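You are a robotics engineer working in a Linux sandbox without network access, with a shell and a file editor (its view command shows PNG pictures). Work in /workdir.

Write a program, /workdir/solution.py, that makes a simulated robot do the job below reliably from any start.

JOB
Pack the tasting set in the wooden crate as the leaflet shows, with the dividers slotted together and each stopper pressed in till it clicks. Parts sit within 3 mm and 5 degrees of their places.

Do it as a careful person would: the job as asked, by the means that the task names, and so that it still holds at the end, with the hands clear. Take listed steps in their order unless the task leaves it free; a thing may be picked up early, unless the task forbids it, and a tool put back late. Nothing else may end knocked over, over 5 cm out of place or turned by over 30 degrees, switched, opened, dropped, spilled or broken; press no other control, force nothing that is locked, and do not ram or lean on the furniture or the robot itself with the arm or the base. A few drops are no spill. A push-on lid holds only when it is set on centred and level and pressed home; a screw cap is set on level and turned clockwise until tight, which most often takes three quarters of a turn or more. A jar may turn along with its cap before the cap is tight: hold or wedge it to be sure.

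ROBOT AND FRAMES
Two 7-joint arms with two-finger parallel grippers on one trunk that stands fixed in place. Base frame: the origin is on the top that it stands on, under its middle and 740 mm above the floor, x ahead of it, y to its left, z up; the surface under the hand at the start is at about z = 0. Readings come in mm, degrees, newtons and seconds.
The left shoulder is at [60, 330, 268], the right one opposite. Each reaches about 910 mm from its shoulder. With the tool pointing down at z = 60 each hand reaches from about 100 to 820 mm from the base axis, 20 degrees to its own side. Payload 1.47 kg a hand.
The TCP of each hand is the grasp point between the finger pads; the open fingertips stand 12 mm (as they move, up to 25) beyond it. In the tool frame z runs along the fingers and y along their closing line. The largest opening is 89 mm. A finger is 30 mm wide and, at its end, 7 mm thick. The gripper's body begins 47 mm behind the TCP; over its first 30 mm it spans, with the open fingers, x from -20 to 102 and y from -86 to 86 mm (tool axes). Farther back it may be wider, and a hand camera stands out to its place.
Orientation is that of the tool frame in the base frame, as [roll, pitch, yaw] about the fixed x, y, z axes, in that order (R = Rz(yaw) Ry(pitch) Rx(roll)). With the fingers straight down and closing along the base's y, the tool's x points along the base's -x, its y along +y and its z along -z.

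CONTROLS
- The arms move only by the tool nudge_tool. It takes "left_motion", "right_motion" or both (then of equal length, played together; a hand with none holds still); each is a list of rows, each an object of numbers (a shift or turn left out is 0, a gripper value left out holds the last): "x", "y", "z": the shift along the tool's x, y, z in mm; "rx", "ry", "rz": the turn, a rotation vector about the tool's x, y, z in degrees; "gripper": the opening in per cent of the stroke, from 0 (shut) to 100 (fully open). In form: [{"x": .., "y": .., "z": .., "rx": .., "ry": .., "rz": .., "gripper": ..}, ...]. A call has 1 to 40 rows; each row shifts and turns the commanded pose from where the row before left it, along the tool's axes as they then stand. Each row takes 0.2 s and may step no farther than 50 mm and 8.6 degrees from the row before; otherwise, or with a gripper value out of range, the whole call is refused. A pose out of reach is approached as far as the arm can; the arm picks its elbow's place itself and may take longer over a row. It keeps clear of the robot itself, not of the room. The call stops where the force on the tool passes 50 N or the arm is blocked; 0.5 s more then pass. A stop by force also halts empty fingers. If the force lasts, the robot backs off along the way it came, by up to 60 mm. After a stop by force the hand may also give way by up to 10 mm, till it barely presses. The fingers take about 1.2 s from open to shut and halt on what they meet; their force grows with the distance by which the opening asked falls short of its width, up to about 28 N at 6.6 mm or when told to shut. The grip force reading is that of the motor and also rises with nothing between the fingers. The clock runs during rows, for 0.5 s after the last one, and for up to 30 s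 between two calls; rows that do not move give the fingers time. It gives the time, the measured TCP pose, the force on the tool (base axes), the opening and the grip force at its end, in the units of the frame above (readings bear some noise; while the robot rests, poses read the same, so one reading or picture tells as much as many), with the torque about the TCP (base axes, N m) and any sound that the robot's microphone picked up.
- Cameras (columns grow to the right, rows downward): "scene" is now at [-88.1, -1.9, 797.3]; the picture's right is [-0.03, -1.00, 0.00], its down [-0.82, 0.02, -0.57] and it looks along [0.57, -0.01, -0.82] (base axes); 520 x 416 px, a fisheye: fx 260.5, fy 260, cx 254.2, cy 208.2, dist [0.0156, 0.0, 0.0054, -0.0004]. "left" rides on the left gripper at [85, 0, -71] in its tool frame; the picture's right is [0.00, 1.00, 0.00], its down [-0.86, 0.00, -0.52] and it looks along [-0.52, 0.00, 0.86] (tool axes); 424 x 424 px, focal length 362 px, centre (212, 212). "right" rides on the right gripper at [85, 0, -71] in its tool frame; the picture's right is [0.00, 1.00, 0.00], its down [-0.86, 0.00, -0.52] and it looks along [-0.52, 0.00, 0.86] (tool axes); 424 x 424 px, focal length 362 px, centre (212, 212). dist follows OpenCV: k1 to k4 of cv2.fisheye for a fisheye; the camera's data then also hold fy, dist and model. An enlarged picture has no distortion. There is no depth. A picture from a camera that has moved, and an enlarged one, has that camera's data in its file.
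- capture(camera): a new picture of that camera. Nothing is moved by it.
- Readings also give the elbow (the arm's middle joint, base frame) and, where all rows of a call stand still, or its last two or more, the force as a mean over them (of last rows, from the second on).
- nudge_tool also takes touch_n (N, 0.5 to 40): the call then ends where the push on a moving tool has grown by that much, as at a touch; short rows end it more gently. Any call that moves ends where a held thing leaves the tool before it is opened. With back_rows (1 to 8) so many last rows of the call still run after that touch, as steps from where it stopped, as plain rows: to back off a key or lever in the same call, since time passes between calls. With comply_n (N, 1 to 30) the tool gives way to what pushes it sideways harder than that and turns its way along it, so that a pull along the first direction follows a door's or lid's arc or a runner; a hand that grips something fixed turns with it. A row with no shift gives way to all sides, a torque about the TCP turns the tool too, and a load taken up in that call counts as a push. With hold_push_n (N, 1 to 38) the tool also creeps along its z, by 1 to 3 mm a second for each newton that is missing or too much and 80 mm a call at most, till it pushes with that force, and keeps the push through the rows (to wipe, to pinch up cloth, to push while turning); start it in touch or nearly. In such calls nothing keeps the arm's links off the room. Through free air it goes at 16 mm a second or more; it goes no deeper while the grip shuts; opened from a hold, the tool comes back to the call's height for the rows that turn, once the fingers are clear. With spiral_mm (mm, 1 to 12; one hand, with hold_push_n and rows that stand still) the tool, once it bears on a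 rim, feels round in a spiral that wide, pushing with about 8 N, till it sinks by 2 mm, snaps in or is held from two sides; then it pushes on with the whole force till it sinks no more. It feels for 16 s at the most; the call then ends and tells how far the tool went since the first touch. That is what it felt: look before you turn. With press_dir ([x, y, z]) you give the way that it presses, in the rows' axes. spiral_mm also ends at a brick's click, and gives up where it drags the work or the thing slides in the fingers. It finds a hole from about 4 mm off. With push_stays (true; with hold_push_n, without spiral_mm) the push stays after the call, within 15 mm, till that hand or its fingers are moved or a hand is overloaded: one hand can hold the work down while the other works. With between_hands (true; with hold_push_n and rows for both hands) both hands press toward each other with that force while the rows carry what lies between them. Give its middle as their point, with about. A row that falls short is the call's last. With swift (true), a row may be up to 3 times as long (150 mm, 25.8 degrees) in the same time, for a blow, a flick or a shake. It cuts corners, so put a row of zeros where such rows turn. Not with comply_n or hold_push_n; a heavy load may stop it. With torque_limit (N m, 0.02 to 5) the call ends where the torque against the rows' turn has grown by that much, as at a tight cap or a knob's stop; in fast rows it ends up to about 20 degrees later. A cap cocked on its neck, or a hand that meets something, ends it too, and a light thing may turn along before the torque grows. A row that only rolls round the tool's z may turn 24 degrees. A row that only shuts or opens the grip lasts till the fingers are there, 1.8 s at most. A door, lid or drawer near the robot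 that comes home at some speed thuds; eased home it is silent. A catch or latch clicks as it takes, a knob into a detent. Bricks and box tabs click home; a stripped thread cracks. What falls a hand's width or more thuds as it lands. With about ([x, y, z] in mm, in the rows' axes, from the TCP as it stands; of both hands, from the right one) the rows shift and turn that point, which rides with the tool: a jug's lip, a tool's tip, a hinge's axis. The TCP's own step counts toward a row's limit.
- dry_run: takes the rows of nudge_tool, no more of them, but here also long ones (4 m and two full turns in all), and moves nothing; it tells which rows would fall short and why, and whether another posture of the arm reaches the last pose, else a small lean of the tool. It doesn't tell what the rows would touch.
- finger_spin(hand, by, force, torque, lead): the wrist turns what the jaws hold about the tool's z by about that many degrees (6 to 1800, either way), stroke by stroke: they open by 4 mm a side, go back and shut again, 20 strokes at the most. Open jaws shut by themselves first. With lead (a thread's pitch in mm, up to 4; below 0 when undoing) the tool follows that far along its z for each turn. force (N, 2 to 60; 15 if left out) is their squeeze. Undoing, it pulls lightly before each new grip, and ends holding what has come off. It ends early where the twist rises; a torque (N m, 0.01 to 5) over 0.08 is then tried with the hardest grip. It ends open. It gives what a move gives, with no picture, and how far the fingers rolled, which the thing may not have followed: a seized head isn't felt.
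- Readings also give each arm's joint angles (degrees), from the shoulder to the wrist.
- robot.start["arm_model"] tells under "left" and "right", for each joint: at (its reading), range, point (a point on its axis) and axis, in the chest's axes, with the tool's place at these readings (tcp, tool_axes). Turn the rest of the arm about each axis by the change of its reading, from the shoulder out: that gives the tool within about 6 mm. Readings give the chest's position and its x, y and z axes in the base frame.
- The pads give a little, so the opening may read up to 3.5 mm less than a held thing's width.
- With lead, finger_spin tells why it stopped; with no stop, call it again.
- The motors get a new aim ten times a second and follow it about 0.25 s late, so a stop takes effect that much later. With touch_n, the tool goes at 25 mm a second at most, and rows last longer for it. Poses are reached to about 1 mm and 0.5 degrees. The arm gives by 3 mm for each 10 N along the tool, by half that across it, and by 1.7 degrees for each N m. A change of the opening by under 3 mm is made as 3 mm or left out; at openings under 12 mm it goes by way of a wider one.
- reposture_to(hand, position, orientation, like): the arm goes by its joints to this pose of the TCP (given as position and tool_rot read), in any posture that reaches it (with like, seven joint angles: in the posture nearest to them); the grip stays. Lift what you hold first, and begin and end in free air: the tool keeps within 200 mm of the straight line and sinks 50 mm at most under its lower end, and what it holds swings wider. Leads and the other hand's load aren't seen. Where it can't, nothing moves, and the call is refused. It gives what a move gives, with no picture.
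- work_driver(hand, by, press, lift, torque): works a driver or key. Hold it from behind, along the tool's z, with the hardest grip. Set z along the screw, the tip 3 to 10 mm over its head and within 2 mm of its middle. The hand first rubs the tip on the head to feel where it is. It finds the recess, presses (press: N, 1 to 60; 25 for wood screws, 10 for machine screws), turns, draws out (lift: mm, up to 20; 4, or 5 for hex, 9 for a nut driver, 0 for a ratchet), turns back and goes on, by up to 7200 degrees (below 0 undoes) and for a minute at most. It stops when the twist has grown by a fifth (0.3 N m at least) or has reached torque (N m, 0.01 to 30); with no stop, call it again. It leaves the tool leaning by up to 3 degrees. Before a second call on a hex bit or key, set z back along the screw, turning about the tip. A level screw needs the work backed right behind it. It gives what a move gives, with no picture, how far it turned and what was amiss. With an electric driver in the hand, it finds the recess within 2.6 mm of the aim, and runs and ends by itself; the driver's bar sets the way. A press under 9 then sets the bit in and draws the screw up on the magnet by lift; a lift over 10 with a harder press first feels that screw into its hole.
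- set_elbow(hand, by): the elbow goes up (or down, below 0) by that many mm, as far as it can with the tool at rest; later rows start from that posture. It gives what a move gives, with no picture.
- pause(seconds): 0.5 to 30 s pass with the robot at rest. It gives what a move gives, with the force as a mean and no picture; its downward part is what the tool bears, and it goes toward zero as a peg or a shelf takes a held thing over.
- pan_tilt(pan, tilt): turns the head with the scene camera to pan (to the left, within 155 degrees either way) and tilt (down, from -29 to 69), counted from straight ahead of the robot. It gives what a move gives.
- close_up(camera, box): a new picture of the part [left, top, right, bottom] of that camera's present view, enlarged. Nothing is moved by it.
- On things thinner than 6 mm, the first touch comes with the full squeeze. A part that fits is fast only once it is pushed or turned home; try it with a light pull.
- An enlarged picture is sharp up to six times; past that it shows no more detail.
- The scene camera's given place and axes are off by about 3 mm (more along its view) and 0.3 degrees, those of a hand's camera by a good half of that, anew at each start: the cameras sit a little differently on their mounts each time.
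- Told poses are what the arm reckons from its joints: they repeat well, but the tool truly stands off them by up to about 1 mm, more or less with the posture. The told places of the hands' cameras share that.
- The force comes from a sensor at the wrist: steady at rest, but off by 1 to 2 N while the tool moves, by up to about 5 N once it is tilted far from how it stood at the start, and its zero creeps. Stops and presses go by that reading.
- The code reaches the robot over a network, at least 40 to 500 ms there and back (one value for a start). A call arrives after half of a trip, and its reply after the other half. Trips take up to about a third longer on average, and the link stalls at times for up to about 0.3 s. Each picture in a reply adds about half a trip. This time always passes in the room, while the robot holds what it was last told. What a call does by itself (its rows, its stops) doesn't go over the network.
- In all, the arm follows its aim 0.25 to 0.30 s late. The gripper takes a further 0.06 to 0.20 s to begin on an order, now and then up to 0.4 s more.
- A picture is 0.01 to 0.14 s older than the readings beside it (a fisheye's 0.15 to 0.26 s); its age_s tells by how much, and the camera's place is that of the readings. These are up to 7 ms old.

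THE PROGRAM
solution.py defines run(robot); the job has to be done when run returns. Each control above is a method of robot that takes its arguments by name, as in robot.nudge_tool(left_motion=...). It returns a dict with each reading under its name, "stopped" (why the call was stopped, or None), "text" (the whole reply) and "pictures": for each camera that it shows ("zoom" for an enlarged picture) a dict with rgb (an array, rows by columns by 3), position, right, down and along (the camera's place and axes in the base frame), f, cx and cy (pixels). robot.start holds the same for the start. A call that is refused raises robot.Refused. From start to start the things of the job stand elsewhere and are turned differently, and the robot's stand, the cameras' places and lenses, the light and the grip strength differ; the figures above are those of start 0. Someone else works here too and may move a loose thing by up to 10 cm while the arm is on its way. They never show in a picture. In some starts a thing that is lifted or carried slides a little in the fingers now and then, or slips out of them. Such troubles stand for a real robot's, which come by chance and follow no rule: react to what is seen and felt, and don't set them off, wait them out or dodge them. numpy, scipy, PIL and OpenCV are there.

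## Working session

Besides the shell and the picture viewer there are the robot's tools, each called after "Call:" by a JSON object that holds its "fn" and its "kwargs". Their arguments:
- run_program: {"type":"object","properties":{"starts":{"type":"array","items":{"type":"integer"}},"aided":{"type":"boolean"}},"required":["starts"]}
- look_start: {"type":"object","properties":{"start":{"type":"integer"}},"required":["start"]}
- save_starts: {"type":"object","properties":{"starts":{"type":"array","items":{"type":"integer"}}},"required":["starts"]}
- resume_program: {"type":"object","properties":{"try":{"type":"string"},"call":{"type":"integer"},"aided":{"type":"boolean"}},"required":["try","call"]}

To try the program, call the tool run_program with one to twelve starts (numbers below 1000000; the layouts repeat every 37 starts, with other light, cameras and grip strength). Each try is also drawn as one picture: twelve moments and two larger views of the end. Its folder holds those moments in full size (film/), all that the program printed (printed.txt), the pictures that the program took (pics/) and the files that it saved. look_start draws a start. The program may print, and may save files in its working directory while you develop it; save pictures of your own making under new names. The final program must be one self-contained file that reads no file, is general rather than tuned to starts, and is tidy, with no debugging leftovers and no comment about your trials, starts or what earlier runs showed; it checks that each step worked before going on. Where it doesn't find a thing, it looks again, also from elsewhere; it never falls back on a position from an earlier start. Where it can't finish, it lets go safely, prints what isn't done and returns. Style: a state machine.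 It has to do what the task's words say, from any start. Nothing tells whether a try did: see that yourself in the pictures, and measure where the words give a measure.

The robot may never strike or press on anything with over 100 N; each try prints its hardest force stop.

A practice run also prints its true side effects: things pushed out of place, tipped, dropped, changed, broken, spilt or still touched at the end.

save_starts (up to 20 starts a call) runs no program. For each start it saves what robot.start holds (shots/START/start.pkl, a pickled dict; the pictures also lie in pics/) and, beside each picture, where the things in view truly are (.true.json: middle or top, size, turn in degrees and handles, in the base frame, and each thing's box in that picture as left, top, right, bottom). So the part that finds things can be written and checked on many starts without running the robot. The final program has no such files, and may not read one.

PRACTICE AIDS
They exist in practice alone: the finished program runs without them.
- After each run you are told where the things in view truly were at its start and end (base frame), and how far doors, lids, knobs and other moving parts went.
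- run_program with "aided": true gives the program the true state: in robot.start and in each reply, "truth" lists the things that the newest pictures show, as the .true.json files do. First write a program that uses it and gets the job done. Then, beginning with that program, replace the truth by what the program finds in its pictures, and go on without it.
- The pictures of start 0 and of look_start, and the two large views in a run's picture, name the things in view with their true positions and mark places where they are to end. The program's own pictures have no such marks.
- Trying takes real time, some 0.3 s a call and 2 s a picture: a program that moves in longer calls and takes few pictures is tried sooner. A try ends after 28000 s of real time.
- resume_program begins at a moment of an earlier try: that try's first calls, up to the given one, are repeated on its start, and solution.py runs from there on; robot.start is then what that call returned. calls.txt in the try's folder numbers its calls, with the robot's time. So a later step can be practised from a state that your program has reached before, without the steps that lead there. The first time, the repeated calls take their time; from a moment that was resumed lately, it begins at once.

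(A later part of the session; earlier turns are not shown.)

```bash
cd /workdir && cat src/d_fixtures.py src/f_dividers.py src/g_world.py
```

```text
# ---------------------------------------------------------------- crate, mat, leaflet and stand

MAT_HALF, MAT_TOP = np.array([400.0, 150.0]), 9.0
CRATE_HALF, CRATE_INSIDE = np.array([122.5, 92.0]), np.array([112.5, 84.0])
CRATE_HEIGHT, CRATE_FLOOR, PITCH = 52.0, 6.0, 57.0
RIM, FLOOR = MAT_TOP + CRATE_HEIGHT, MAT_TOP + CRATE_FLOOR
STAND_HALF, STAND_HEIGHT, STAND_PITCH = np.array([76.0, 15.0]), 15.0, 55.0
LEAFLET_HALF_WIDTH, LEAFLET_LENGTH, LEAFLET_SLOPE = 210.0, 297.0, rad(59)
LEAFLET_UP = np.array([0, math.cos(LEAFLET_SLOPE), math.sin(LEAFLET_SLOPE)])


def rectangle(half, z, spacing, outward=1):
    """Its edges; the short sides are sampled more densely, so that they count about as much as the long ones."""
    a, b = half
    return np.vstack([mirrored(line((-a, b, z), (a, b, z), outward * Y, spacing), 1),
                      mirrored(line((a, -b, z), (a, b, z), outward * X, spacing * max(b / a, 0.35)), 0)])


def flat_poses(rows, z):
    """Places and turns for rows of x, y and yaw."""
    return np.column_stack([rows[:, :2], np.full(len(rows), z)]), about_z(rows[:, 2])


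def grid_search(score, xs, ys, yaws):
    rows = np.stack(np.meshgrid(xs, ys, yaws), -1).reshape(-1, 3)
    values = np.concatenate([score(part) for part in np.array_split(rows, len(rows) // 4000 + 1)])
    return rows[values.argmax()]


def reach_for(view, point, mm):
    """A blur and an edge reach, in pixels, for detail of about this size."""
    blur = min((0.8, 1.6, 3.2, 6.4), key=lambda b: abs(math.log(b * 1.5 * view.pixel_size(point) / mm)))
    return blur, 1.5 * blur


def grey_steps(views, edges, p, R, mm):
    """How much greyer than their surround these outlines are."""
    points, normals = placed(edges, p, R)
    total = 0
    for view in views:
        blur, reach = reach_for(view, p[0], mm)
        image = view.cached(("grey", blur), lambda: cv2.GaussianBlur(view.mask("grey"), (0, 0), blur))
        total = total + view.steps(image, points, normals, reach).mean(1)
    return total / len(views)


def bright_steps(views, edges, p, R, mm):
    """How clearly these edges show as those of a bright, flat top."""
    points, normals = placed(edges, p, R)
    total = 0
    for view in views:
        blur, reach = reach_for(view, p[0], mm)
        step = view.steps(view.colour(blur), points, normals, reach)
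        total = total + (0.5 * strength(step) + 0.5 * soft(step[..., 0], 0.25)).mean(1)
    return total / len(views)


def fit_flat(score, start, z, sizes, arm):
    """Fit x, y and yaw from coarse to fine; arm is the thing's half length."""
    for mm in sizes:
        start, value = maximise(lambda rows: score(*flat_poses(rows, z), mm), start, [mm, mm, mm / arm], 6, 60)
    return flat_pose(start[0], start[1], z, start[2]), value


def as_row(pose):
    return [pose.p[0], pose.p[1], pose.yaw]


MAT_EDGES = rectangle(MAT_HALF, MAT_TOP, 40)
CRATE_EDGES = np.vstack([rectangle(CRATE_HALF, CRATE_HEIGHT, 6), rectangle(CRATE_INSIDE, CRATE_HEIGHT, 6, -1)])
STAND_EDGES = rectangle(STAND_HALF, STAND_HEIGHT, 5)
LEAFLET_EDGES = np.vstack([line((-LEAFLET_HALF_WIDTH, 0, 3), (LEAFLET_HALF_WIDTH, 0, 3), -LEAFLET_UP, 20),
                           mirrored(line(LEAFLET_HALF_WIDTH * X, LEAFLET_HALF_WIDTH * X + 200 * LEAFLET_UP, X, 10), 0)])


def fit_crate(views, guess, sizes=(2.5, 0.8), edges=CRATE_EDGES):
    """The crate's frame, and the score of the part of its edges that is in view."""
    pose, value = fit_flat(lambda p, R, mm: bright_steps(views, edges, p, R, mm), as_row(guess), MAT_TOP, sizes, 100)
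    return pose, value / max(np.mean([view.sees(pose.out(edges[:, :3])) for view in views]), 0.1)


def find_crate(views):
    """The crate's frame: x runs along its rows to the leaflet's right, y to the back row."""
    row = grid_search(lambda rows: bright_steps(views, CRATE_EDGES[::5], *flat_poses(rows, MAT_TOP), 6),
                      np.arange(200, 520, 8), np.arange(-220, 300, 8), np.radians(np.arange(-160, 20, 6)))
    return fit_crate(views, flat_pose(row[0], row[1], MAT_TOP, row[2]), (4, 1.5))


def find_mat(views):
    row = grid_search(lambda rows: grey_steps(views, MAT_EDGES, *flat_poses(rows, 0), 10),
                      np.arange(200, 520, 10), np.arange(-220, 300, 10), np.radians(np.arange(-102, -77, 2)))
    return fit_mat(views, flat_pose(row[0], row[1], 0, row[2]))


def fit_mat(views, guess):
    return fit_flat(lambda p, R, mm: grey_steps(views, MAT_EDGES, p, R, mm), as_row(guess), 0, (5, 2), 300)


def find_leaflet(views, mat):
    """The frame at the middle of the leaning leaflet's lower edge, behind the mat."""
    def score(p, R, mm):
        return grey_steps(views, LEAFLET_EDGES, p, R, mm) + 0.5 * bright_steps(views, LEAFLET_EDGES, p, R, mm)
    x, y, _ = mat.out([0, MAT_HALF[1], 0])
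    row = grid_search(lambda rows: score(*flat_poses(rows, 0), 6), x + np.arange(-10, 80, 6),
                      y + np.arange(-100, 100, 6), mat.yaw + np.radians(np.arange(-12, 13, 2)))
    return fit_flat(score, row, 0, (4, 1.5), 200)


def find_stand(views, mat):
    """The wooden block with holes for the stoppers, near the mat's front edge."""
    def score(p, R, mm):
        return bright_steps(views, STAND_EDGES, p, R, mm) - 0.5 * grey_steps(views, STAND_EDGES, p, R, mm)
    x, y, _ = mat.out([0, -MAT_HALF[1], 0])
    row = grid_search(lambda rows: score(*flat_poses(rows, MAT_TOP), 4), x + np.arange(10, 46, 4),
                      y + np.arange(-120, 120, 4), mat.yaw + np.radians([-4, 0, 4]))
    return fit_flat(score, row, MAT_TOP, (3, 1), 70)


def stand_holes(stand):
    return stand.out([(x, 0, STAND_HEIGHT) for x in (-STAND_PITCH, 0, STAND_PITCH)])


def register(views, crate, mat):
    """The correction of the scene camera's pose that makes it agree with the hand cameras."""
    eye = views[0].pose
    sigma = np.array([3, 3, 4, rad(0.3), rad(0.3), rad(0.3)])

    def score(rows, mm):
        R = eye.R @ turn(-rows[:, 3:]) @ eye.R.T
        moved = [((R @ (pose.p - eye.out(rows[:, :3]))[..., None])[..., 0] + eye.p, R @ pose.R)
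                 for pose in (crate, mat)]
        return (bright_steps(views, CRATE_EDGES, *moved[0], mm) + grey_steps(views, MAT_EDGES, *moved[1], mm)
                - 0.002 * ((rows / sigma) ** 2).sum(1))
    row, _ = maximise(lambda rows: score(rows, 4), np.zeros(6), sigma, 8, 150)
    row, _ = maximise(lambda rows: score(rows, 1.5), row, 0.4 * sigma, 10, 150)
    return eye @ Pose(row[:3], turn(row[3:])) @ eye.inverse()


# ---------------------------------------------------------------- dividers

LONG, SHORT, DIVIDER_HEIGHT, DIVIDER_THICKNESS, SLOT_MOUTH = 231.0, 166.0, 45.0, 3.0, 10.0
DIVIDER_FIT = 0.25   # the score of a divider that is really there


def top_edges(length, spacing):
    """The long edges of a divider's top. Its frame lies at the middle of its foot, with x along it."""
    edges = mirrored(line((-length / 2, DIVIDER_THICKNESS / 2, DIVIDER_HEIGHT),
                          (length / 2, DIVIDER_THICKNESS / 2, DIVIDER_HEIGHT), Y, spacing), 1)
    from_slot = np.abs(edges[:, :1] - [-PITCH, 0, PITCH]).min(1)
    return edges[from_slot > SLOT_MOUTH / 2] if length == LONG else edges


def divider_score(views, length, p, R, mm):
    """How clearly a standing divider shows: by its bright top, and by its ends against the mat."""
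    x, top = length / 2, DIVIDER_HEIGHT
    tips = mirrored(line((x, -1, top), (x, 1, top), X, 0.7), 0)
    ends = mirrored(line((x, 0, 8), (x, 0, top), X, 4), 0)
    return (0.6 * bright_steps(views, top_edges(length, 4 * max(mm, 2)), p, R, min(mm, 2))
            + 0.15 * bright_steps(views, tips, p, R, mm) - 0.25 * grey_steps(views, ends, p, R, mm))


@dataclass(eq=False)
class Divider:
    length: float
    pose: Pose

    def __str__(self):
        return "long divider" if self.length == LONG else "short divider"

    @property
    def p(self):
        return self.pose.p

    def frames(self, _):
        return self.pose.R @ about_z(np.array([0, math.pi]))

    def moved(self, pose):
        return replace(self, pose=pose @ self.pose)

    def skin(self):
        return self.pose.out(box_points((-self.length / 2, self.length / 2), (0, 0), (0, DIVIDER_HEIGHT), 15))

    def distance(self, points):
        return box_distance(self.pose.into(points) - DIVIDER_HEIGHT / 2 * Z,
                            np.array([self.length, DIVIDER_THICKNESS, DIVIDER_HEIGHT]) / 2)


def fit_divider(views, divider, sizes=(2.0, 0.8)):
    pose, value = fit_flat(lambda p, R, mm: divider_score(views, divider.length, p, R, mm),
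                           as_row(divider.pose), MAT_TOP, sizes, 100)
    return replace(divider, pose=pose), value


def find_dividers(views, mat, lengths):
    """The dividers of these lengths that stand in the rack, on the left part of the mat."""
    rows = np.stack(np.meshgrid(np.arange(-330, -200, 6.0), np.arange(-130, 150, 1.5), np.radians([-2, 0, 2])), -1).reshape(-1, 3)
    rows = np.column_stack([mat.out(rows * [1, 1, 0])[:, :2], rows[:, 2] + mat.yaw])
    scores = {length: divider_score(views, length, *flat_poses(rows, MAT_TOP), 4) for length in (SHORT, LONG)}
    free, pairs = np.ones(len(rows), bool), []
    for _ in lengths:
        x, y, yaw = rows[free][(scores[SHORT] + scores[LONG])[free].argmax()]
        aside = np.abs(flat_pose(x, y, 0, yaw).into(rows)[:, 1])
        starts = {length: rows[aside < 6][scores[length][aside < 6].argmax()] for length in scores}
        pairs.append({length: fit_divider(views, Divider(length, flat_pose(x, y, MAT_TOP, yaw)), (4, 2, 0.8))
                      for length, (x, y, yaw) in starts.items()})
        free &= aside > 25
    pairs.sort(key=lambda pair: pair[LONG][1] - pair[SHORT][1])
    fits = [pair[length] for pair, length in zip(pairs, sorted(lengths))]
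    return [divider for divider, value in fits if value > DIVIDER_FIT]


DIVIDER_SEATS = ([Divider(LONG, flat_pose(0, y, CRATE_FLOOR, 0)) for y in (PITCH / 2, -PITCH / 2)]
                 + [Divider(SHORT, flat_pose(x, 0, CRATE_FLOOR, math.pi / 2)) for x in (0, PITCH, -PITCH)])


def grid_edges(seats):
    """The edges of the crate's rim and of the dividers that sit in it."""
    return np.vstack([CRATE_EDGES] + [np.hstack(placed(top_edges(seat.length, 7), seat.pose.p, seat.pose.R)) for seat in seats])


# ---------------------------------------------------------------- the table as a whole

def place(shape, colour, column):
    """Where a solid is to end, in the crate's frame."""
    x, y = (column - 1.5) * PITCH, (COLOURS.index(colour) - 1) * PITCH
    return Solid(shape, colour, np.array([x, y, CRATE_FLOOR + shape.half]), Z)


def stopper_on(bottle):
    """A stopper that sits in the bottle's mouth, not yet pressed in."""
    return Solid(STOPPER, "brown", bottle.along(BOTTLE.half + STOPPER.half - CORK_LENGTH + 1), bottle.axis)


BOTTLE_PLACES = [place(BOTTLE, colour, 0) for colour in COLOURS]
GLASS_PLACES = [place(GLASS, colour, column) for colour in COLOURS for column in (1, 2, 3)]
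TABLE = ((-60, -620), (690, 420))
WALL_X, RAIL_HEIGHT = 700.0, 21.0
AMPLE = 15.0        # more room than this makes no difference


def block_distance(pose, half, height, points):
    return box_distance(pose.into(points), np.append(half, height))


def rod_distance(a, b, radius, points):
    a, b = np.array(a, float), np.array(b, float)
    part = ((points - a) @ (b - a) / dist(a, b) ** 2).clip(0, 1)
    return np.linalg.norm(points - a - part[..., None] * (b - a), axis=-1) - radius


def post_distance(x, y, radius, height, points):
    side, top = np.hypot(points[..., 0] - x, points[..., 1] - y) - radius, points[..., 2] - height
    return np.hypot(side.clip(0), top.clip(0)) + np.maximum(side, top).clip(None, 0)


def find_cloth(views):
    """Points that fill the yellow cloth: those that no view shows as anything else."""
    grid = np.stack(np.meshgrid(np.arange(0, 700, 6.0), np.arange(-760, -150, 6.0), np.arange(3, 64, 6.0)), -1).reshape(-1, 3)
    yellow = other = 0
    for view in views:
        cloth = cv2.morphologyEx(view.mask("yellow"), cv2.MORPH_CLOSE, np.ones((9, 9)))
        glass = sum(view.mask(name) for name in COLOURS)
        yellow = yellow + view.at(cloth * view.free, grid)
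        other = other + view.at((1 - cloth - glass).clip(0) * view.free, grid)
    return grid[(yellow > 1.5) & (other < 0.5)]


class World:
    """What is known of the things on the table."""

    def __init__(self):
        self.mat = self.crate = self.stand = self.rack = self.leaflet = flat_pose(5000, 0, 0, 0)    # not seen yet
        self.cloth = None
        self.racked, self.loose = [], []            # dividers and solids still to be packed
        self.seated = []                            # the filled ones of DIVIDER_SEATS
        self.packed = {}                            # place: the solid in it, in the crate's frame
        self.corked, self.pressed = set(), set()    # places of bottles

    def contents(self):
        solids = {place: solid.moved(self.crate) for place, solid in self.packed.items()}
        return [*solids.values()] + [stopper_on(solids[place]) for place in solids if place in self.corked]

    def unseen(self):
        """The shapes and colours of the solids that are neither packed nor known to lie about."""
        wanted = Counter([(place.shape, place.colour) for place in BOTTLE_PLACES + GLASS_PLACES if place not in self.packed]
                         + [(STOPPER, "brown")] * (len(BOTTLE_PLACES) - len(self.corked)))
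        return wanted - Counter((solid.shape, solid.colour) for solid in self.loose)

    def places_for(self, solid):
        """The free places for a solid, the nearest first; a stopper's are those of the open bottles."""
        if solid.shape is STOPPER:
            return [place for place in reversed(BOTTLE_PLACES) if place in self.packed and place not in self.corked]
        free = [place for place in BOTTLE_PLACES + GLASS_PLACES
                if place not in self.packed and (place.shape, place.colour) == (solid.shape, solid.colour)]
        return sorted(free, key=lambda place: dist(self.crate.out(place.p), solid.p) > PITCH / 2)

    def ground(self, points, upright=True):
        """The height of what a thing would rest on at these places; only upright ones go into holes and cells."""
        flat = points * [1, 1, 0]

        def on(pose, half):
            return (np.abs(pose.into(flat)[..., :2]) < half).all(-1)
        in_hole = np.linalg.norm(flat[..., None, :2] - stand_holes(self.stand)[:, :2], axis=-1).min(-1) < 13
        return np.select([in_hole & upright, on(self.stand, STAND_HALF), on(self.crate, CRATE_INSIDE), on(self.mat, MAT_HALF)],
                         [MAT_TOP + STAND_HEIGHT - CORK_LENGTH + 1, MAT_TOP + STAND_HEIGHT, FLOOR if upright else RIM - 1, MAT_TOP], 0.0)

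    def wood_distance(self, points):
        return np.minimum(block_distance(self.crate, CRATE_HALF, CRATE_HEIGHT, points),
                          block_distance(self.stand, STAND_HALF, STAND_HEIGHT, points))

    def room(self, centres, radii, without=None, enough=AMPLE):
        """How far balls are from everything but the table, the mat, the crate and the stand."""
        x, y, z = np.moveaxis(self.leaflet.into(centres), -1, 0)
        leaflet = np.maximum.reduce([np.abs(x) - LEAFLET_HALF_WIDTH - 3, z * LEAFLET_UP[1] - y * LEAFLET_UP[2] - 3,
                                     y - 190, z - LEAFLET_LENGTH * LEAFLET_UP[2] - 5])
        room = np.minimum.reduce(
            [leaflet, WALL_X - centres[..., 0], block_distance(self.rack, (45, 100), RAIL_HEIGHT, centres),
             post_distance(0, 0, 53, 57, centres), box_distance(centres - [0, 0, 108], np.array([85, 31, 14])),
             rod_distance((-20, 0, 60), (-130, 0, 750), 33, centres)]
            + [post_distance(*shoulder(hand)[:2], *size, centres) for hand in SIDE for size in ((68, 18), (64, 330))]) - radii
        radii = np.broadcast_to(radii, room.shape)
        low = centres[..., 2] - radii < 130 + enough
        points, sizes, nearest = centres[low], radii[low], room[low]
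        for thing in self.racked + self.loose + self.contents():
            if without is None or dist(thing.p[:2], without.p[:2]) > 8:
                near = np.linalg.norm(points - thing.p, axis=-1) - sizes < enough + (125 if isinstance(thing, Divider) else 55)
                if near.any():
                    nearest[near] = np.minimum(nearest[near], thing.distance(points[near]) - sizes[near])
        if self.cloth is not None:
            near = box_distance(points - (self.cloth.mins + self.cloth.maxes) / 2, (self.cloth.maxes - self.cloth.mins) / 2) - sizes < enough
            nearest[near] = np.minimum(nearest[near], self.cloth.query(points[near])[0] - sizes[near])
        room[low] = nearest
        return room.clip(None, enough)

    def clearance(self, centres, radii, without=None):
        """The least room of each set of balls. Flat, firm things are known well, so less room is needed there."""
        firm = np.minimum.reduce([centres[..., 2], block_distance(self.mat, MAT_HALF, MAT_TOP, centres), self.wood_distance(centres)])
        return np.minimum(4 * (firm - radii - 1.2), self.room(centres, radii, without)).min(-1)

    def spots(self, without, count, shun=None):
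        """Free, level places on which a thing can be set down, away from the one to shun."""
        grid = np.stack(np.meshgrid(np.arange(140, 620, 15.0), np.arange(-520, 420, 15.0), [0.0]), -1).reshape(-1, 3)
        grid[:, 2] = self.ground(grid)
        level = np.ptp(self.ground(grid[:, None] + 36 * heading(np.arange(8) * math.pi / 4)), axis=1) < 1
        room = np.minimum(self.room(grid + 15 * Z, 0.0, without, 100.0), self.wood_distance(grid))
        merit = np.where(level & (room > 45), room - 0.1 * np.linalg.norm(grid - [330, -200, 0], axis=1), -np.inf)
        if shun is not None:
            merit[np.linalg.norm(grid - shun.p, axis=1) < 200] = -np.inf
        spots = []
        while len(spots) < count and merit.max() > -np.inf:
            spots.append(grid[merit.argmax()])
            merit[np.linalg.norm(grid - spots[-1], axis=1) < 100] = -np.inf
        return spots

    def skyline(self):
        """A height that no loose thing reaches, wherever someone may have put it."""
        return max([RIM] + [MAT_TOP + 2 * solid.shape.half for solid in self.loose]) + 8
```

```bash
cd /workdir && cat src/h_plan.py src/i_arm.py
```

```text
# ---------------------------------------------------------------- planning

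BACK_OFF = 70.0         # a thing is looked at, and left, from this far
LEAN_COST = 12.0        # for each square radian
FLIP_COST = 14.0        # for a posture with the wrist flipped
SLACK = 10.0            # a plan is looked for only if it may save this much
READY = {hand: np.radians([25, -25, 0, 120, 0, 85, 0]) for hand in SIDE}

# Where the pads may hold a solid: the height over its foot, the place on the pad (across, and back from the tip), a cost.
GRIPS = {GLASS: [(55, 0, 7, 0), (44, 0, 10, 0.5), (30, 0, 10, 1)],
         BOTTLE: [(84, 0, 8, 0), (44, 0, 11, 1.5), (30, 0, 11, 1.5), (16, 0, 11, 3)],
         STOPPER: [(18.5, x, 4, abs(x) / 3) for x in (0, 4, -4, 8, -8)] + [(16.5, x, 2.5, 7) for x in (12, -12)]}


@dataclass
class Grasp:
    thing: object       # as it lies in the tool frame
    width: float
    cost: float = 0.0
    lever: float = 0.0  # from the thing's middle to the pads

    @property
    def opening(self):
        """The gap with which the fingers come and go."""
        return 22.0 if isinstance(self.thing, Divider) else 2 * self.thing.shape.radius + 8

    def tool_poses(self, target, reference):
        """Places and turns of the tool with which the held thing is where the target is."""
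        if isinstance(self.thing, Divider):
            own = self.thing.pose.R
        else:
            side = unit(Y - self.thing.axis[1] * self.thing.axis)
            own = np.column_stack([np.cross(side, self.thing.axis), side, self.thing.axis])
        R = target.frames(reference) @ own.T
        return target.p - R @ self.thing.p, R


def solid_grasps(shape):
    """The ways to hold a solid across its axis, at every angle to the fingers, that its shape allows."""
    grasps, heights = [], np.linspace(-shape.half, shape.half, 96)
    for height, across, depth, cost in GRIPS[shape]:
        height -= shape.half
        tip = tip_reach(2 * shape.radius_at(height))
        for angle in np.radians(np.arange(-135, 136, 15)):
            axis = np.array([math.sin(angle), 0, -math.cos(angle)])
            solid = Solid(shape, "", np.array([across, 0, tip - depth]) - height * axis, axis)
            x, _, z = solid.along(heights).T
            width = 2 * shape.radius_at(heights[(np.abs(x) < 15) & (z < tip) & (z > tip - 43)]).max()
            hand = hand_balls(width)
            if (solid.distance(hand[:, :3]) - 1.3 * hand[:, 3]).min() > -0.6 and width < 2 * shape.radius_at(height) + 4:
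                grasps.append(Grasp(solid, width, cost + 0.12 * abs(height * axis[0]), abs(height)))
    return grasps


def divider_grasp(length):
    """At its middle, with the fingertips 21 mm below its top."""
    return Grasp(Divider(length, Pose((tip_reach(DIVIDER_THICKNESS) + DIVIDER_HEIGHT - 21) * Z, FINGERS_DOWN)), DIVIDER_THICKNESS)


@dataclass
class Station:
    """A tool pose at which a thing is taken or left, with the way out of it."""
    target: object
    pose: Pose
    way: np.ndarray
    q: np.ndarray       # the arm's posture, backed off
    cost: float

    @property
    def above(self):
        return self.pose.shifted(BACK_OFF * self.way)


@dataclass
class Plan:
    hand: str
    grasp: Grasp
    pick: Station
    put: Station

    @property
    def cost(self):
        return self.grasp.cost + self.pick.cost + self.put.cost


def carried(balls_, p, R):
    """Where the balls of the tool frame are, for a batch of tool poses."""
    return balls_[:, :3] @ R.swapaxes(-1, -2) + p[..., None, :], balls_[:, 3]


class Planner:
    def __init__(self, world, arms):
        self.world, self.arms = world, arms
        self.grasps = {shape: solid_grasps(shape) for shape in GRIPS}
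        self.failed = {hand: [] for hand in SIDE}       # tool poses at which something went wrong

    def arm_room(self, hand, q):
        """The room of an arm in these postures; the robot gives the other arm's shoulder a wide berth."""
        arm, gripper = arm_balls(hand, q), carried(hand_balls(STROKE)[::3], *forward(hand, q)[:2])
        x, y, _ = shoulder(hand)
        apart = [(post_distance(x, -y, 120, 620, centres) - radii).min(-1) for centres, radii in (arm, gripper)]
        return np.minimum.reduce([self.world.clearance(*arm), *apart])

    def arm_cost(self, hand, q, short):
        """What postures cost; endless where they fall short, lie at a limit or touch something."""
        margin = np.degrees(joint_margin(q))
        room = self.arm_room(hand, q)
        stretch = (rad(25) - q[..., 3]).clip(0) + (rad(15) - np.abs(q[..., 5])).clip(0)
        cost = 0.3 * (20 - margin).clip(0) + 0.3 * (AMPLE - room) + 20 * stretch + 0.7 * np.abs(q - self.arms.joints(hand)).max(-1)
        return np.where((short < 1) & (margin > 5) & (room > 0), cost, np.inf)

    def station(self, hand, targets, grasp, without, least=1.5, slanted=False, flipped=None):
        """The best station for any of the targets, with at least that much room.

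        Its way is upright, or may be slanted with the tool. Unless told otherwise, the wrist stays as it is.
        """
        poses = [grasp.tool_poses(target, self.world.crate.R[:, 1]) for target in targets]
        p, R = (np.concatenate(part) for part in zip(*poses))
        index = np.repeat(np.arange(len(targets)), len(poses[0][0]))
        opened = hand_balls(grasp.opening)
        keep = R[:, 2, 2] < 0.04
        p, R, index = p[keep], R[keep], index[keep]
        room = self.world.clearance(*carried(np.vstack([opened, finger_balls(grasp.width)]), p, R), without)
        if not (room > least).any():
            return None
        p, R, index, room = (part[room > least] for part in (p, R, index, room))
        q, short = posture(hand, p, R, is_flipped(self.arms.joints(hand)) if flipped is None else flipped)
        lean = np.arccos(-R[:, 2, 2].clip(-1, 1))
        cost = self.arm_cost(hand, q, short) + LEAN_COST * lean ** 2
        cost += 3 * (np.linalg.norm(R - self.arms.tool(hand).R, axis=(1, 2)) > 0.2)
        for pose in self.failed[hand]:
            cost += 20 * (np.linalg.norm(p - pose.p, axis=1) < 25) * (np.linalg.norm(R - pose.R, axis=(1, 2)) < 0.5)
        order = np.argsort(cost + 1.2 * (8 - room).clip(0))[:min(10, np.isfinite(cost).sum())]
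        options = [(i, Z, 0.0) for i in order] + [(i, -R[i, :, 2], 2.0) for i in order if slanted and 0.2 < lean[i] < 1.1]
        if not options:
            return None
        order, way, extra = (np.array(part) for part in zip(*options))
        p, R, room = p[order], R[order], room[order]
        load = balls(grasp.thing.skin()[::3])
        for back in (8, 18, 32, 50, BACK_OFF):
            own = grasp.thing.distance(opened[:, :3] + back * way[:, None] @ R) - opened[:, 3]
            room = np.minimum.reduce([room, self.world.clearance(*carried(opened, p + back * way, R), without), 4 * own.min(1) - 3])
            if back > 30:
                room = np.minimum(room, 4 + self.world.room(*carried(load, p + back * way, R), without).min(1))
        q, short = follow(hand, q[order], p + BACK_OFF * way, R, 2)
        cost = np.where((room > least) & (short < 1), cost[order] + extra + 1.2 * (8 - room).clip(0), np.inf)
        i = cost.argmin()
        return Station(targets[index[order[i]]], Pose(p[i], R[i]), way[i], q[i], cost[i]) if cost[i] < 70 else None

    def press_station(self, hand, top):
        """A station at which the shut fingertips are at this point."""
        spot = Solid(STOPPER, "", top - STOPPER.half * Z, Z)
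        tips = Solid(STOPPER, "", (tip_reach(0) + STOPPER.half) * Z, -Z)
        grasp = Grasp(tips, 0.0)
        return self.station(hand, [spot], grasp, spot, -20.0) or self.station(hand, [spot], grasp, spot, -20.0, flipped=False)

    def plan(self, hand, flipped, thing, goals, limit):
        """The best way, below a cost limit, to bring a thing to one of the goals, which all have the same tilt."""
        if isinstance(thing, Divider):
            options = [(0.0, divider_grasp(thing.length))]
        else:
            options = [(grasp.cost + LEAN_COST * sum((math.acos(-grasp.thing.axis[2]) - end.tilt) ** 2 for end in (thing, goals[0])),
                        replace(grasp, thing=replace(grasp.thing, colour=thing.colour)))
                       for grasp in self.grasps[thing.shape] if grasp.lever * math.sin(thing.tilt) < 33]
        best = None
        for bound, grasp in sorted(options, key=lambda option: option[0]):
            if bound + SLACK > limit:
                break
            pick = self.station(hand, [thing], grasp, thing, slanted=True, flipped=flipped)
            put = pick and grasp.cost + pick.cost < limit and self.station(hand, goals, grasp, thing, flipped=flipped)
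            if put and Plan(hand, grasp, pick, put).cost < limit:
                best = Plan(hand, grasp, pick, put)
                limit = best.cost
        return best

    def best_plan(self, hands, thing, stages):
        """The best plan for any of the stages: sets of goals, each with the cost of what is then left to do."""
        ways = [(8.0 * i, hand, False) for i, hand in enumerate(hands)]
        ways += [(extra + FLIP_COST, hand, True) for extra, hand, _ in ways if dist(thing.p[:2], shoulder(hand)[:2]) < 300]
        best, least = None, 100.0
        for later, goals in stages:
            for extra, hand, flipped in ways:
                plan = self.plan(hand, flipped, thing, goals, least - later - extra)
                if plan:
                    best, least = plan, plan.cost + later + extra
        return best

    def resting_goals(self, solid, shun=None):
        """Stages on the table: standing, and lying or a little above that."""
        spots = self.world.spots(solid, 5, shun) if isinstance(solid, Solid) else []
        if not spots:
            return []
        height, rise = solid.shape.stances[1]
        axes = math.cos(rise) * heading(np.radians(np.arange(90, 271, 45))) + math.sin(rise) * Z
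        return ([(20, [replace(solid, p=spot + (solid.shape.half + 1) * Z, axis=Z) for spot in spots])]
                + [(42 + drop, [replace(solid, p=spot + (height + drop) * Z, axis=axis) for spot in spots[:3] for axis in axes])
                   for drop in ((1, 6, 11) if solid.shape is STOPPER else (1,))])

    def refuge(self, hand, grasp, pick):
        """A station at which to get rid of a held thing: on a free spot, or else where it was taken."""
        for _, goals in self.resting_goals(grasp.thing.moved(pick.pose)):
            station = self.station(hand, goals, grasp, None, 0.0)
            if station:
                return station
        return pick

    def viewpoint(self, hand, point, tried, taken):
        """A tool pose from which the hand's camera sees a point closely, from a side that is still missing."""
        yaws = np.radians(np.arange(0, 360, 20))
        R = np.concatenate([tool_down(yaws, rad(dip) - CAMERA_DIP) for dip in (50, 66)])
        sight = R @ [-math.cos(CAMERA_DIP), 0, math.sin(CAMERA_DIP)]
        p = point - 290 * sight - R @ CAMERA_AT
        q, short = posture(hand, p, R)
        line_of_sight = point - np.arange(50, 200, 12)[:, None] * sight[:, None]
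        hidden = np.minimum(self.world.room(line_of_sight, 0.0), self.world.wood_distance(line_of_sight)).min(1)
        cost = self.arm_cost(hand, q, short) + np.repeat([0, 2], len(yaws)) + (12 - hidden).clip(0)
        cost[self.world.clearance(*carried(hand_balls(STROKE), p, R)) < 12] = np.inf
        for pose in tried:
            apart = np.abs(wrap(np.tile(yaws, 2) - pose.yaw - math.pi))
            cost += np.where(apart < rad(30), np.inf, 12 * (rad(110) - apart).clip(0) * any(pose is other for other in taken))
        i = cost.argmin()
        return Pose(p[i], R[i]) if cost[i] < np.inf else None

    def route(self, hand, goal, q_goal, load, floor):
        """Poses that lead to the goal: up, across as low as there is room above the floor, and down."""
        start, q_start = self.arms.tool(hand), self.arms.joints(hand)
        if is_flipped(q_start) != is_flipped(q_goal):
            return None
        for knots in ([q_start, q_goal], [q_start, READY[hand], q_goal])[:1 if is_flipped(q_goal) else 2]:
            q = np.vstack([q_start] + [np.linspace(a, b, 2 + int(np.abs(a - b).max() / rad(4)))[1:] for a, b in zip(knots, knots[1:])])
            p, R = forward(hand, q)[:2]
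            part = np.linspace(0, 1, len(q))[:, None]
            p += (1 - part) * (start.p - p[0]) + part * (goal.p - p[-1])
            R[0], R[-1], p[:, 2] = start.R, goal.R, np.linspace(start.p[2], goal.p[2], len(q))
            centres, radii = carried(load, p, R)
            ends = self.world.clearance(centres[[0, -1]], radii).min()
            lowest = (p[:, 2] - (centres[..., 2] - radii).min(1)).max() + floor
            for level in lowest + np.array([0, 20, 45, 75, 110, 150, 200, 260]):
                across = np.column_stack([p[:, :2], p[:, 2].clip(level)])
                legs = [np.linspace(start.p, across[0], 5)[:-1], across, np.linspace(across[-1], goal.p, 5)[1:]]
                path, at = np.vstack(legs), np.r_[[0] * 4, 0:len(q), [-1] * 4]
                room = self.world.clearance(*carried(load, path, R[at]))
                if room.min() > min(ends, 8) - 2 and room[4:-4].min() > (min(ends, 12) - 2 if level < p[[0, -1], 2].max() else 12):
                    postures, short = follow(hand, q[at], path, R[at], 3)
                    if short.max() < 3 and self.arm_room(hand, postures).min() > 0:
                        return [start, *map(Pose, across, R), goal]
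        return None


# ---------------------------------------------------------------- arms and cameras

class Trouble(Exception):
    """A step didn't go as planned."""


GIVE = 1.2      # N for each mm that the tool is sent into something firm


def as_step(change):
    return dict(zip(("x", "y", "z", "rx", "ry", "rz"), map(float, [*change.p, *np.degrees(rotvec(change.R))])))


def steps_along(start, poses, mm, degrees=8.0):
    """Rows that lead through the poses, with a rest at each sharp corner."""
    rows, direction = [], None
    for pose in poses:
        shift = pose.p - start.p
        if dist(shift) > 5:
            if direction is not None and unit(shift) @ direction < 0.7:
                rows += [{}, {}]
            direction = unit(shift)
        count = math.ceil(max(dist(shift) / mm, start.angle_to(pose) / rad(degrees)) - 1e-6)
        way = [start.towards(pose, part) for part in np.linspace(0, 1, count + 1)]
        rows += [as_step(a.inverse() @ b) for a, b in zip(way, way[1:])]
        start = pose
    return rows


class Arms:
    def __init__(self, robot):
        self.robot, self.readings = robot, robot.start

    def tool(self, hand):
        return Pose(np.array(self.readings[f"{hand}_position"], float),
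                    Rotation.from_euler("xyz", self.readings[f"{hand}_tool_rot"], degrees=True).as_matrix())

    def joints(self, hand):
        return np.radians(self.readings[f"{hand}_joint angles"])

    def gap(self, hand):
        return self.readings[f"{hand}_finger_gap"]

    def push(self, hand):
        """The upward force on the tool."""
        return self.readings[f"{hand}_wrist_force"][2]

    def play(self, hand, rows, touch=None):
        """Run rows; tells whether a touch ended them."""
        for first in range(0, len(rows), 40):
            self.readings = self.robot.nudge_tool(**{f"{hand}_motion": rows[first:first + 40]}, **({"touch_n": touch} if touch else {}))
            stop = self.readings["stopped"]
            if stop and touch and "as much as was asked" in stop:
                return True
            if stop:
                raise Trouble(stop)
        return False

    def hindrance(self, hand, poses):
        """What would keep the arm from going through the poses, if anything."""
        picks = np.unique(np.r_[0, 1, np.linspace(0, len(poses) - 1, 36).astype(int), len(poses) - 2].clip(0, len(poses) - 1))
        rows = steps_along(self.tool(hand), [poses[i] for i in picks], 4000, 170)
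        rows = [row for row in rows if row]
        text = self.robot.dry_run(**{f"{hand}_motion": rows})["text"] if rows else ""
        return "" if "every row is in reach" in text else text

    def move(self, hand, poses, mm=45.0, touch=None, gap=None):
        rows = steps_along(self.tool(hand), poses, mm) + [{}]
        if gap is not None:
            rows[0] = dict(rows[0], gripper=100 * gap / STROKE)
        return self.play(hand, rows, touch)

    def reach(self, hand, pose, touch=None):
        """Make up what the tool is short of a pose, and come to rest."""
        for _ in range(3):
            tool = self.tool(hand)
            if dist(tool.p, pose.p) < 0.5 and tool.angle_to(pose) < rad(0.35):
                return False
            if self.move(hand, [pose], 25.0, touch):
                return True
        if dist(self.tool(hand).p, pose.p) > 3:
            raise Trouble("the arm falls short")
        return False

    def shift(self, hand, shifts):
        """Shift the tool's aim, which lies beyond the tool while that bears on something."""
        R = self.tool(hand).R
        self.play(hand, [as_step(Pose(shift @ R, np.eye(3))) for shift in shifts] + [{}])

    def grip(self, hand, gap):
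        self.play(hand, [{"gripper": 100 * gap / STROKE}, {}, {}])

    def rest(self):
        self.readings = self.robot.pause(seconds=0.5)

    def raise_elbow(self, hand, q):
        """Bring the elbow back up, if it has sagged from where it is in that posture."""
        sag = forward(hand, q)[2][3, 2] - self.readings[f"{hand}_elbow"][2]
        if sag > 15:
            self.readings = self.robot.set_elbow(hand=hand, by=float(sag))

    def reposture(self, hand, q):
        p, R = forward(hand, q)[:2]
        self.readings = self.robot.reposture_to(hand=hand, position=p.tolist(), like=np.degrees(q).tolist(),
                                                orientation=Rotation.from_matrix(R).as_euler("xyz", degrees=True).tolist())


@dataclass
class Shot:
    """A picture, and how the arms stood."""
    camera: str
    picture: dict
    joints: dict
    tools: dict
    gaps: dict


class Eyes:
    def __init__(self, robot, arms):
        self.robot, self.arms = robot, arms
        self.plain = dict(robot.start["pictures"])       # each camera's last picture that was not enlarged
        self.casts = {camera: np.zeros(2) for camera in self.plain}
        self.mounts = {hand: arms.tool(hand).inverse() @ View(self.plain[hand]).pose for hand in SIDE}
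        self.head = None
        self.correction = None                           # of the scene camera's pose, as the head now stands

    def turn_head(self, pan, tilt):
        if self.head != (pan, tilt):
            self.head, self.correction = (pan, tilt), None
            self.arms.readings = self.robot.pan_tilt(pan=pan, tilt=tilt)
            self.arms.rest()
            self.shoot("scene")

    def shoot(self, camera, at=None, half=0.0):
        """Take a picture; with a point, an enlarged one that reaches about that far around it."""
        if at is None:
            picture = self.plain[camera] = self.robot.capture(camera=camera)["pictures"][camera]
        else:
            plain = View(self.plain[camera])
            if camera in SIDE:
                plain.pose = self.arms.tool(camera) @ self.mounts[camera]
            size = np.array(plain.free.shape[::-1], float)
            reach = min(half * plain.f / dist(at, plain.pose.p), size.min() / 2)
            centre = plain.project(at).clip(reach, size - reach)
            picture = self.robot.close_up(camera=camera, box=[*map(float, centre - reach), *map(float, centre + reach)])["pictures"]["zoom"]
        return Shot(camera, picture, *({hand: read(hand) for hand in SIDE} for read in (self.arms.joints, self.arms.tool, self.arms.gap)))

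    def develop(self, shot):
        view = View(shot.picture, self.casts[shot.camera])
        if shot.camera in SIDE:
            view.pose = shot.tools[shot.camera] @ self.mounts[shot.camera]
        elif self.correction:
            view.pose = self.correction @ view.pose
        hide_robot(view, shot.joints, shot.tools, shot.gaps, shot.camera)
        return view

    def look(self, camera, at=None, half=0.0):
        return self.develop(self.shoot(camera, at, half))

    def calibrate(self, shots):
        """Learn a camera's colour cast and, for a hand with open fingers, its true place; gives the views."""
        camera = shots[0].camera
        self.casts[camera] = np.median([colour_cast(shot.picture["rgb"]) for shot in shots], axis=0)
        if camera in SIDE:
            views = [View(shot.picture, self.casts[camera]) for shot in shots]
            for view in views:
                view.pose = self.mounts[camera]
            self.mounts[camera] = self.mounts[camera].shifted(calibrate_mount(views)[0])
        return [self.develop(shot) for shot in shots]
```

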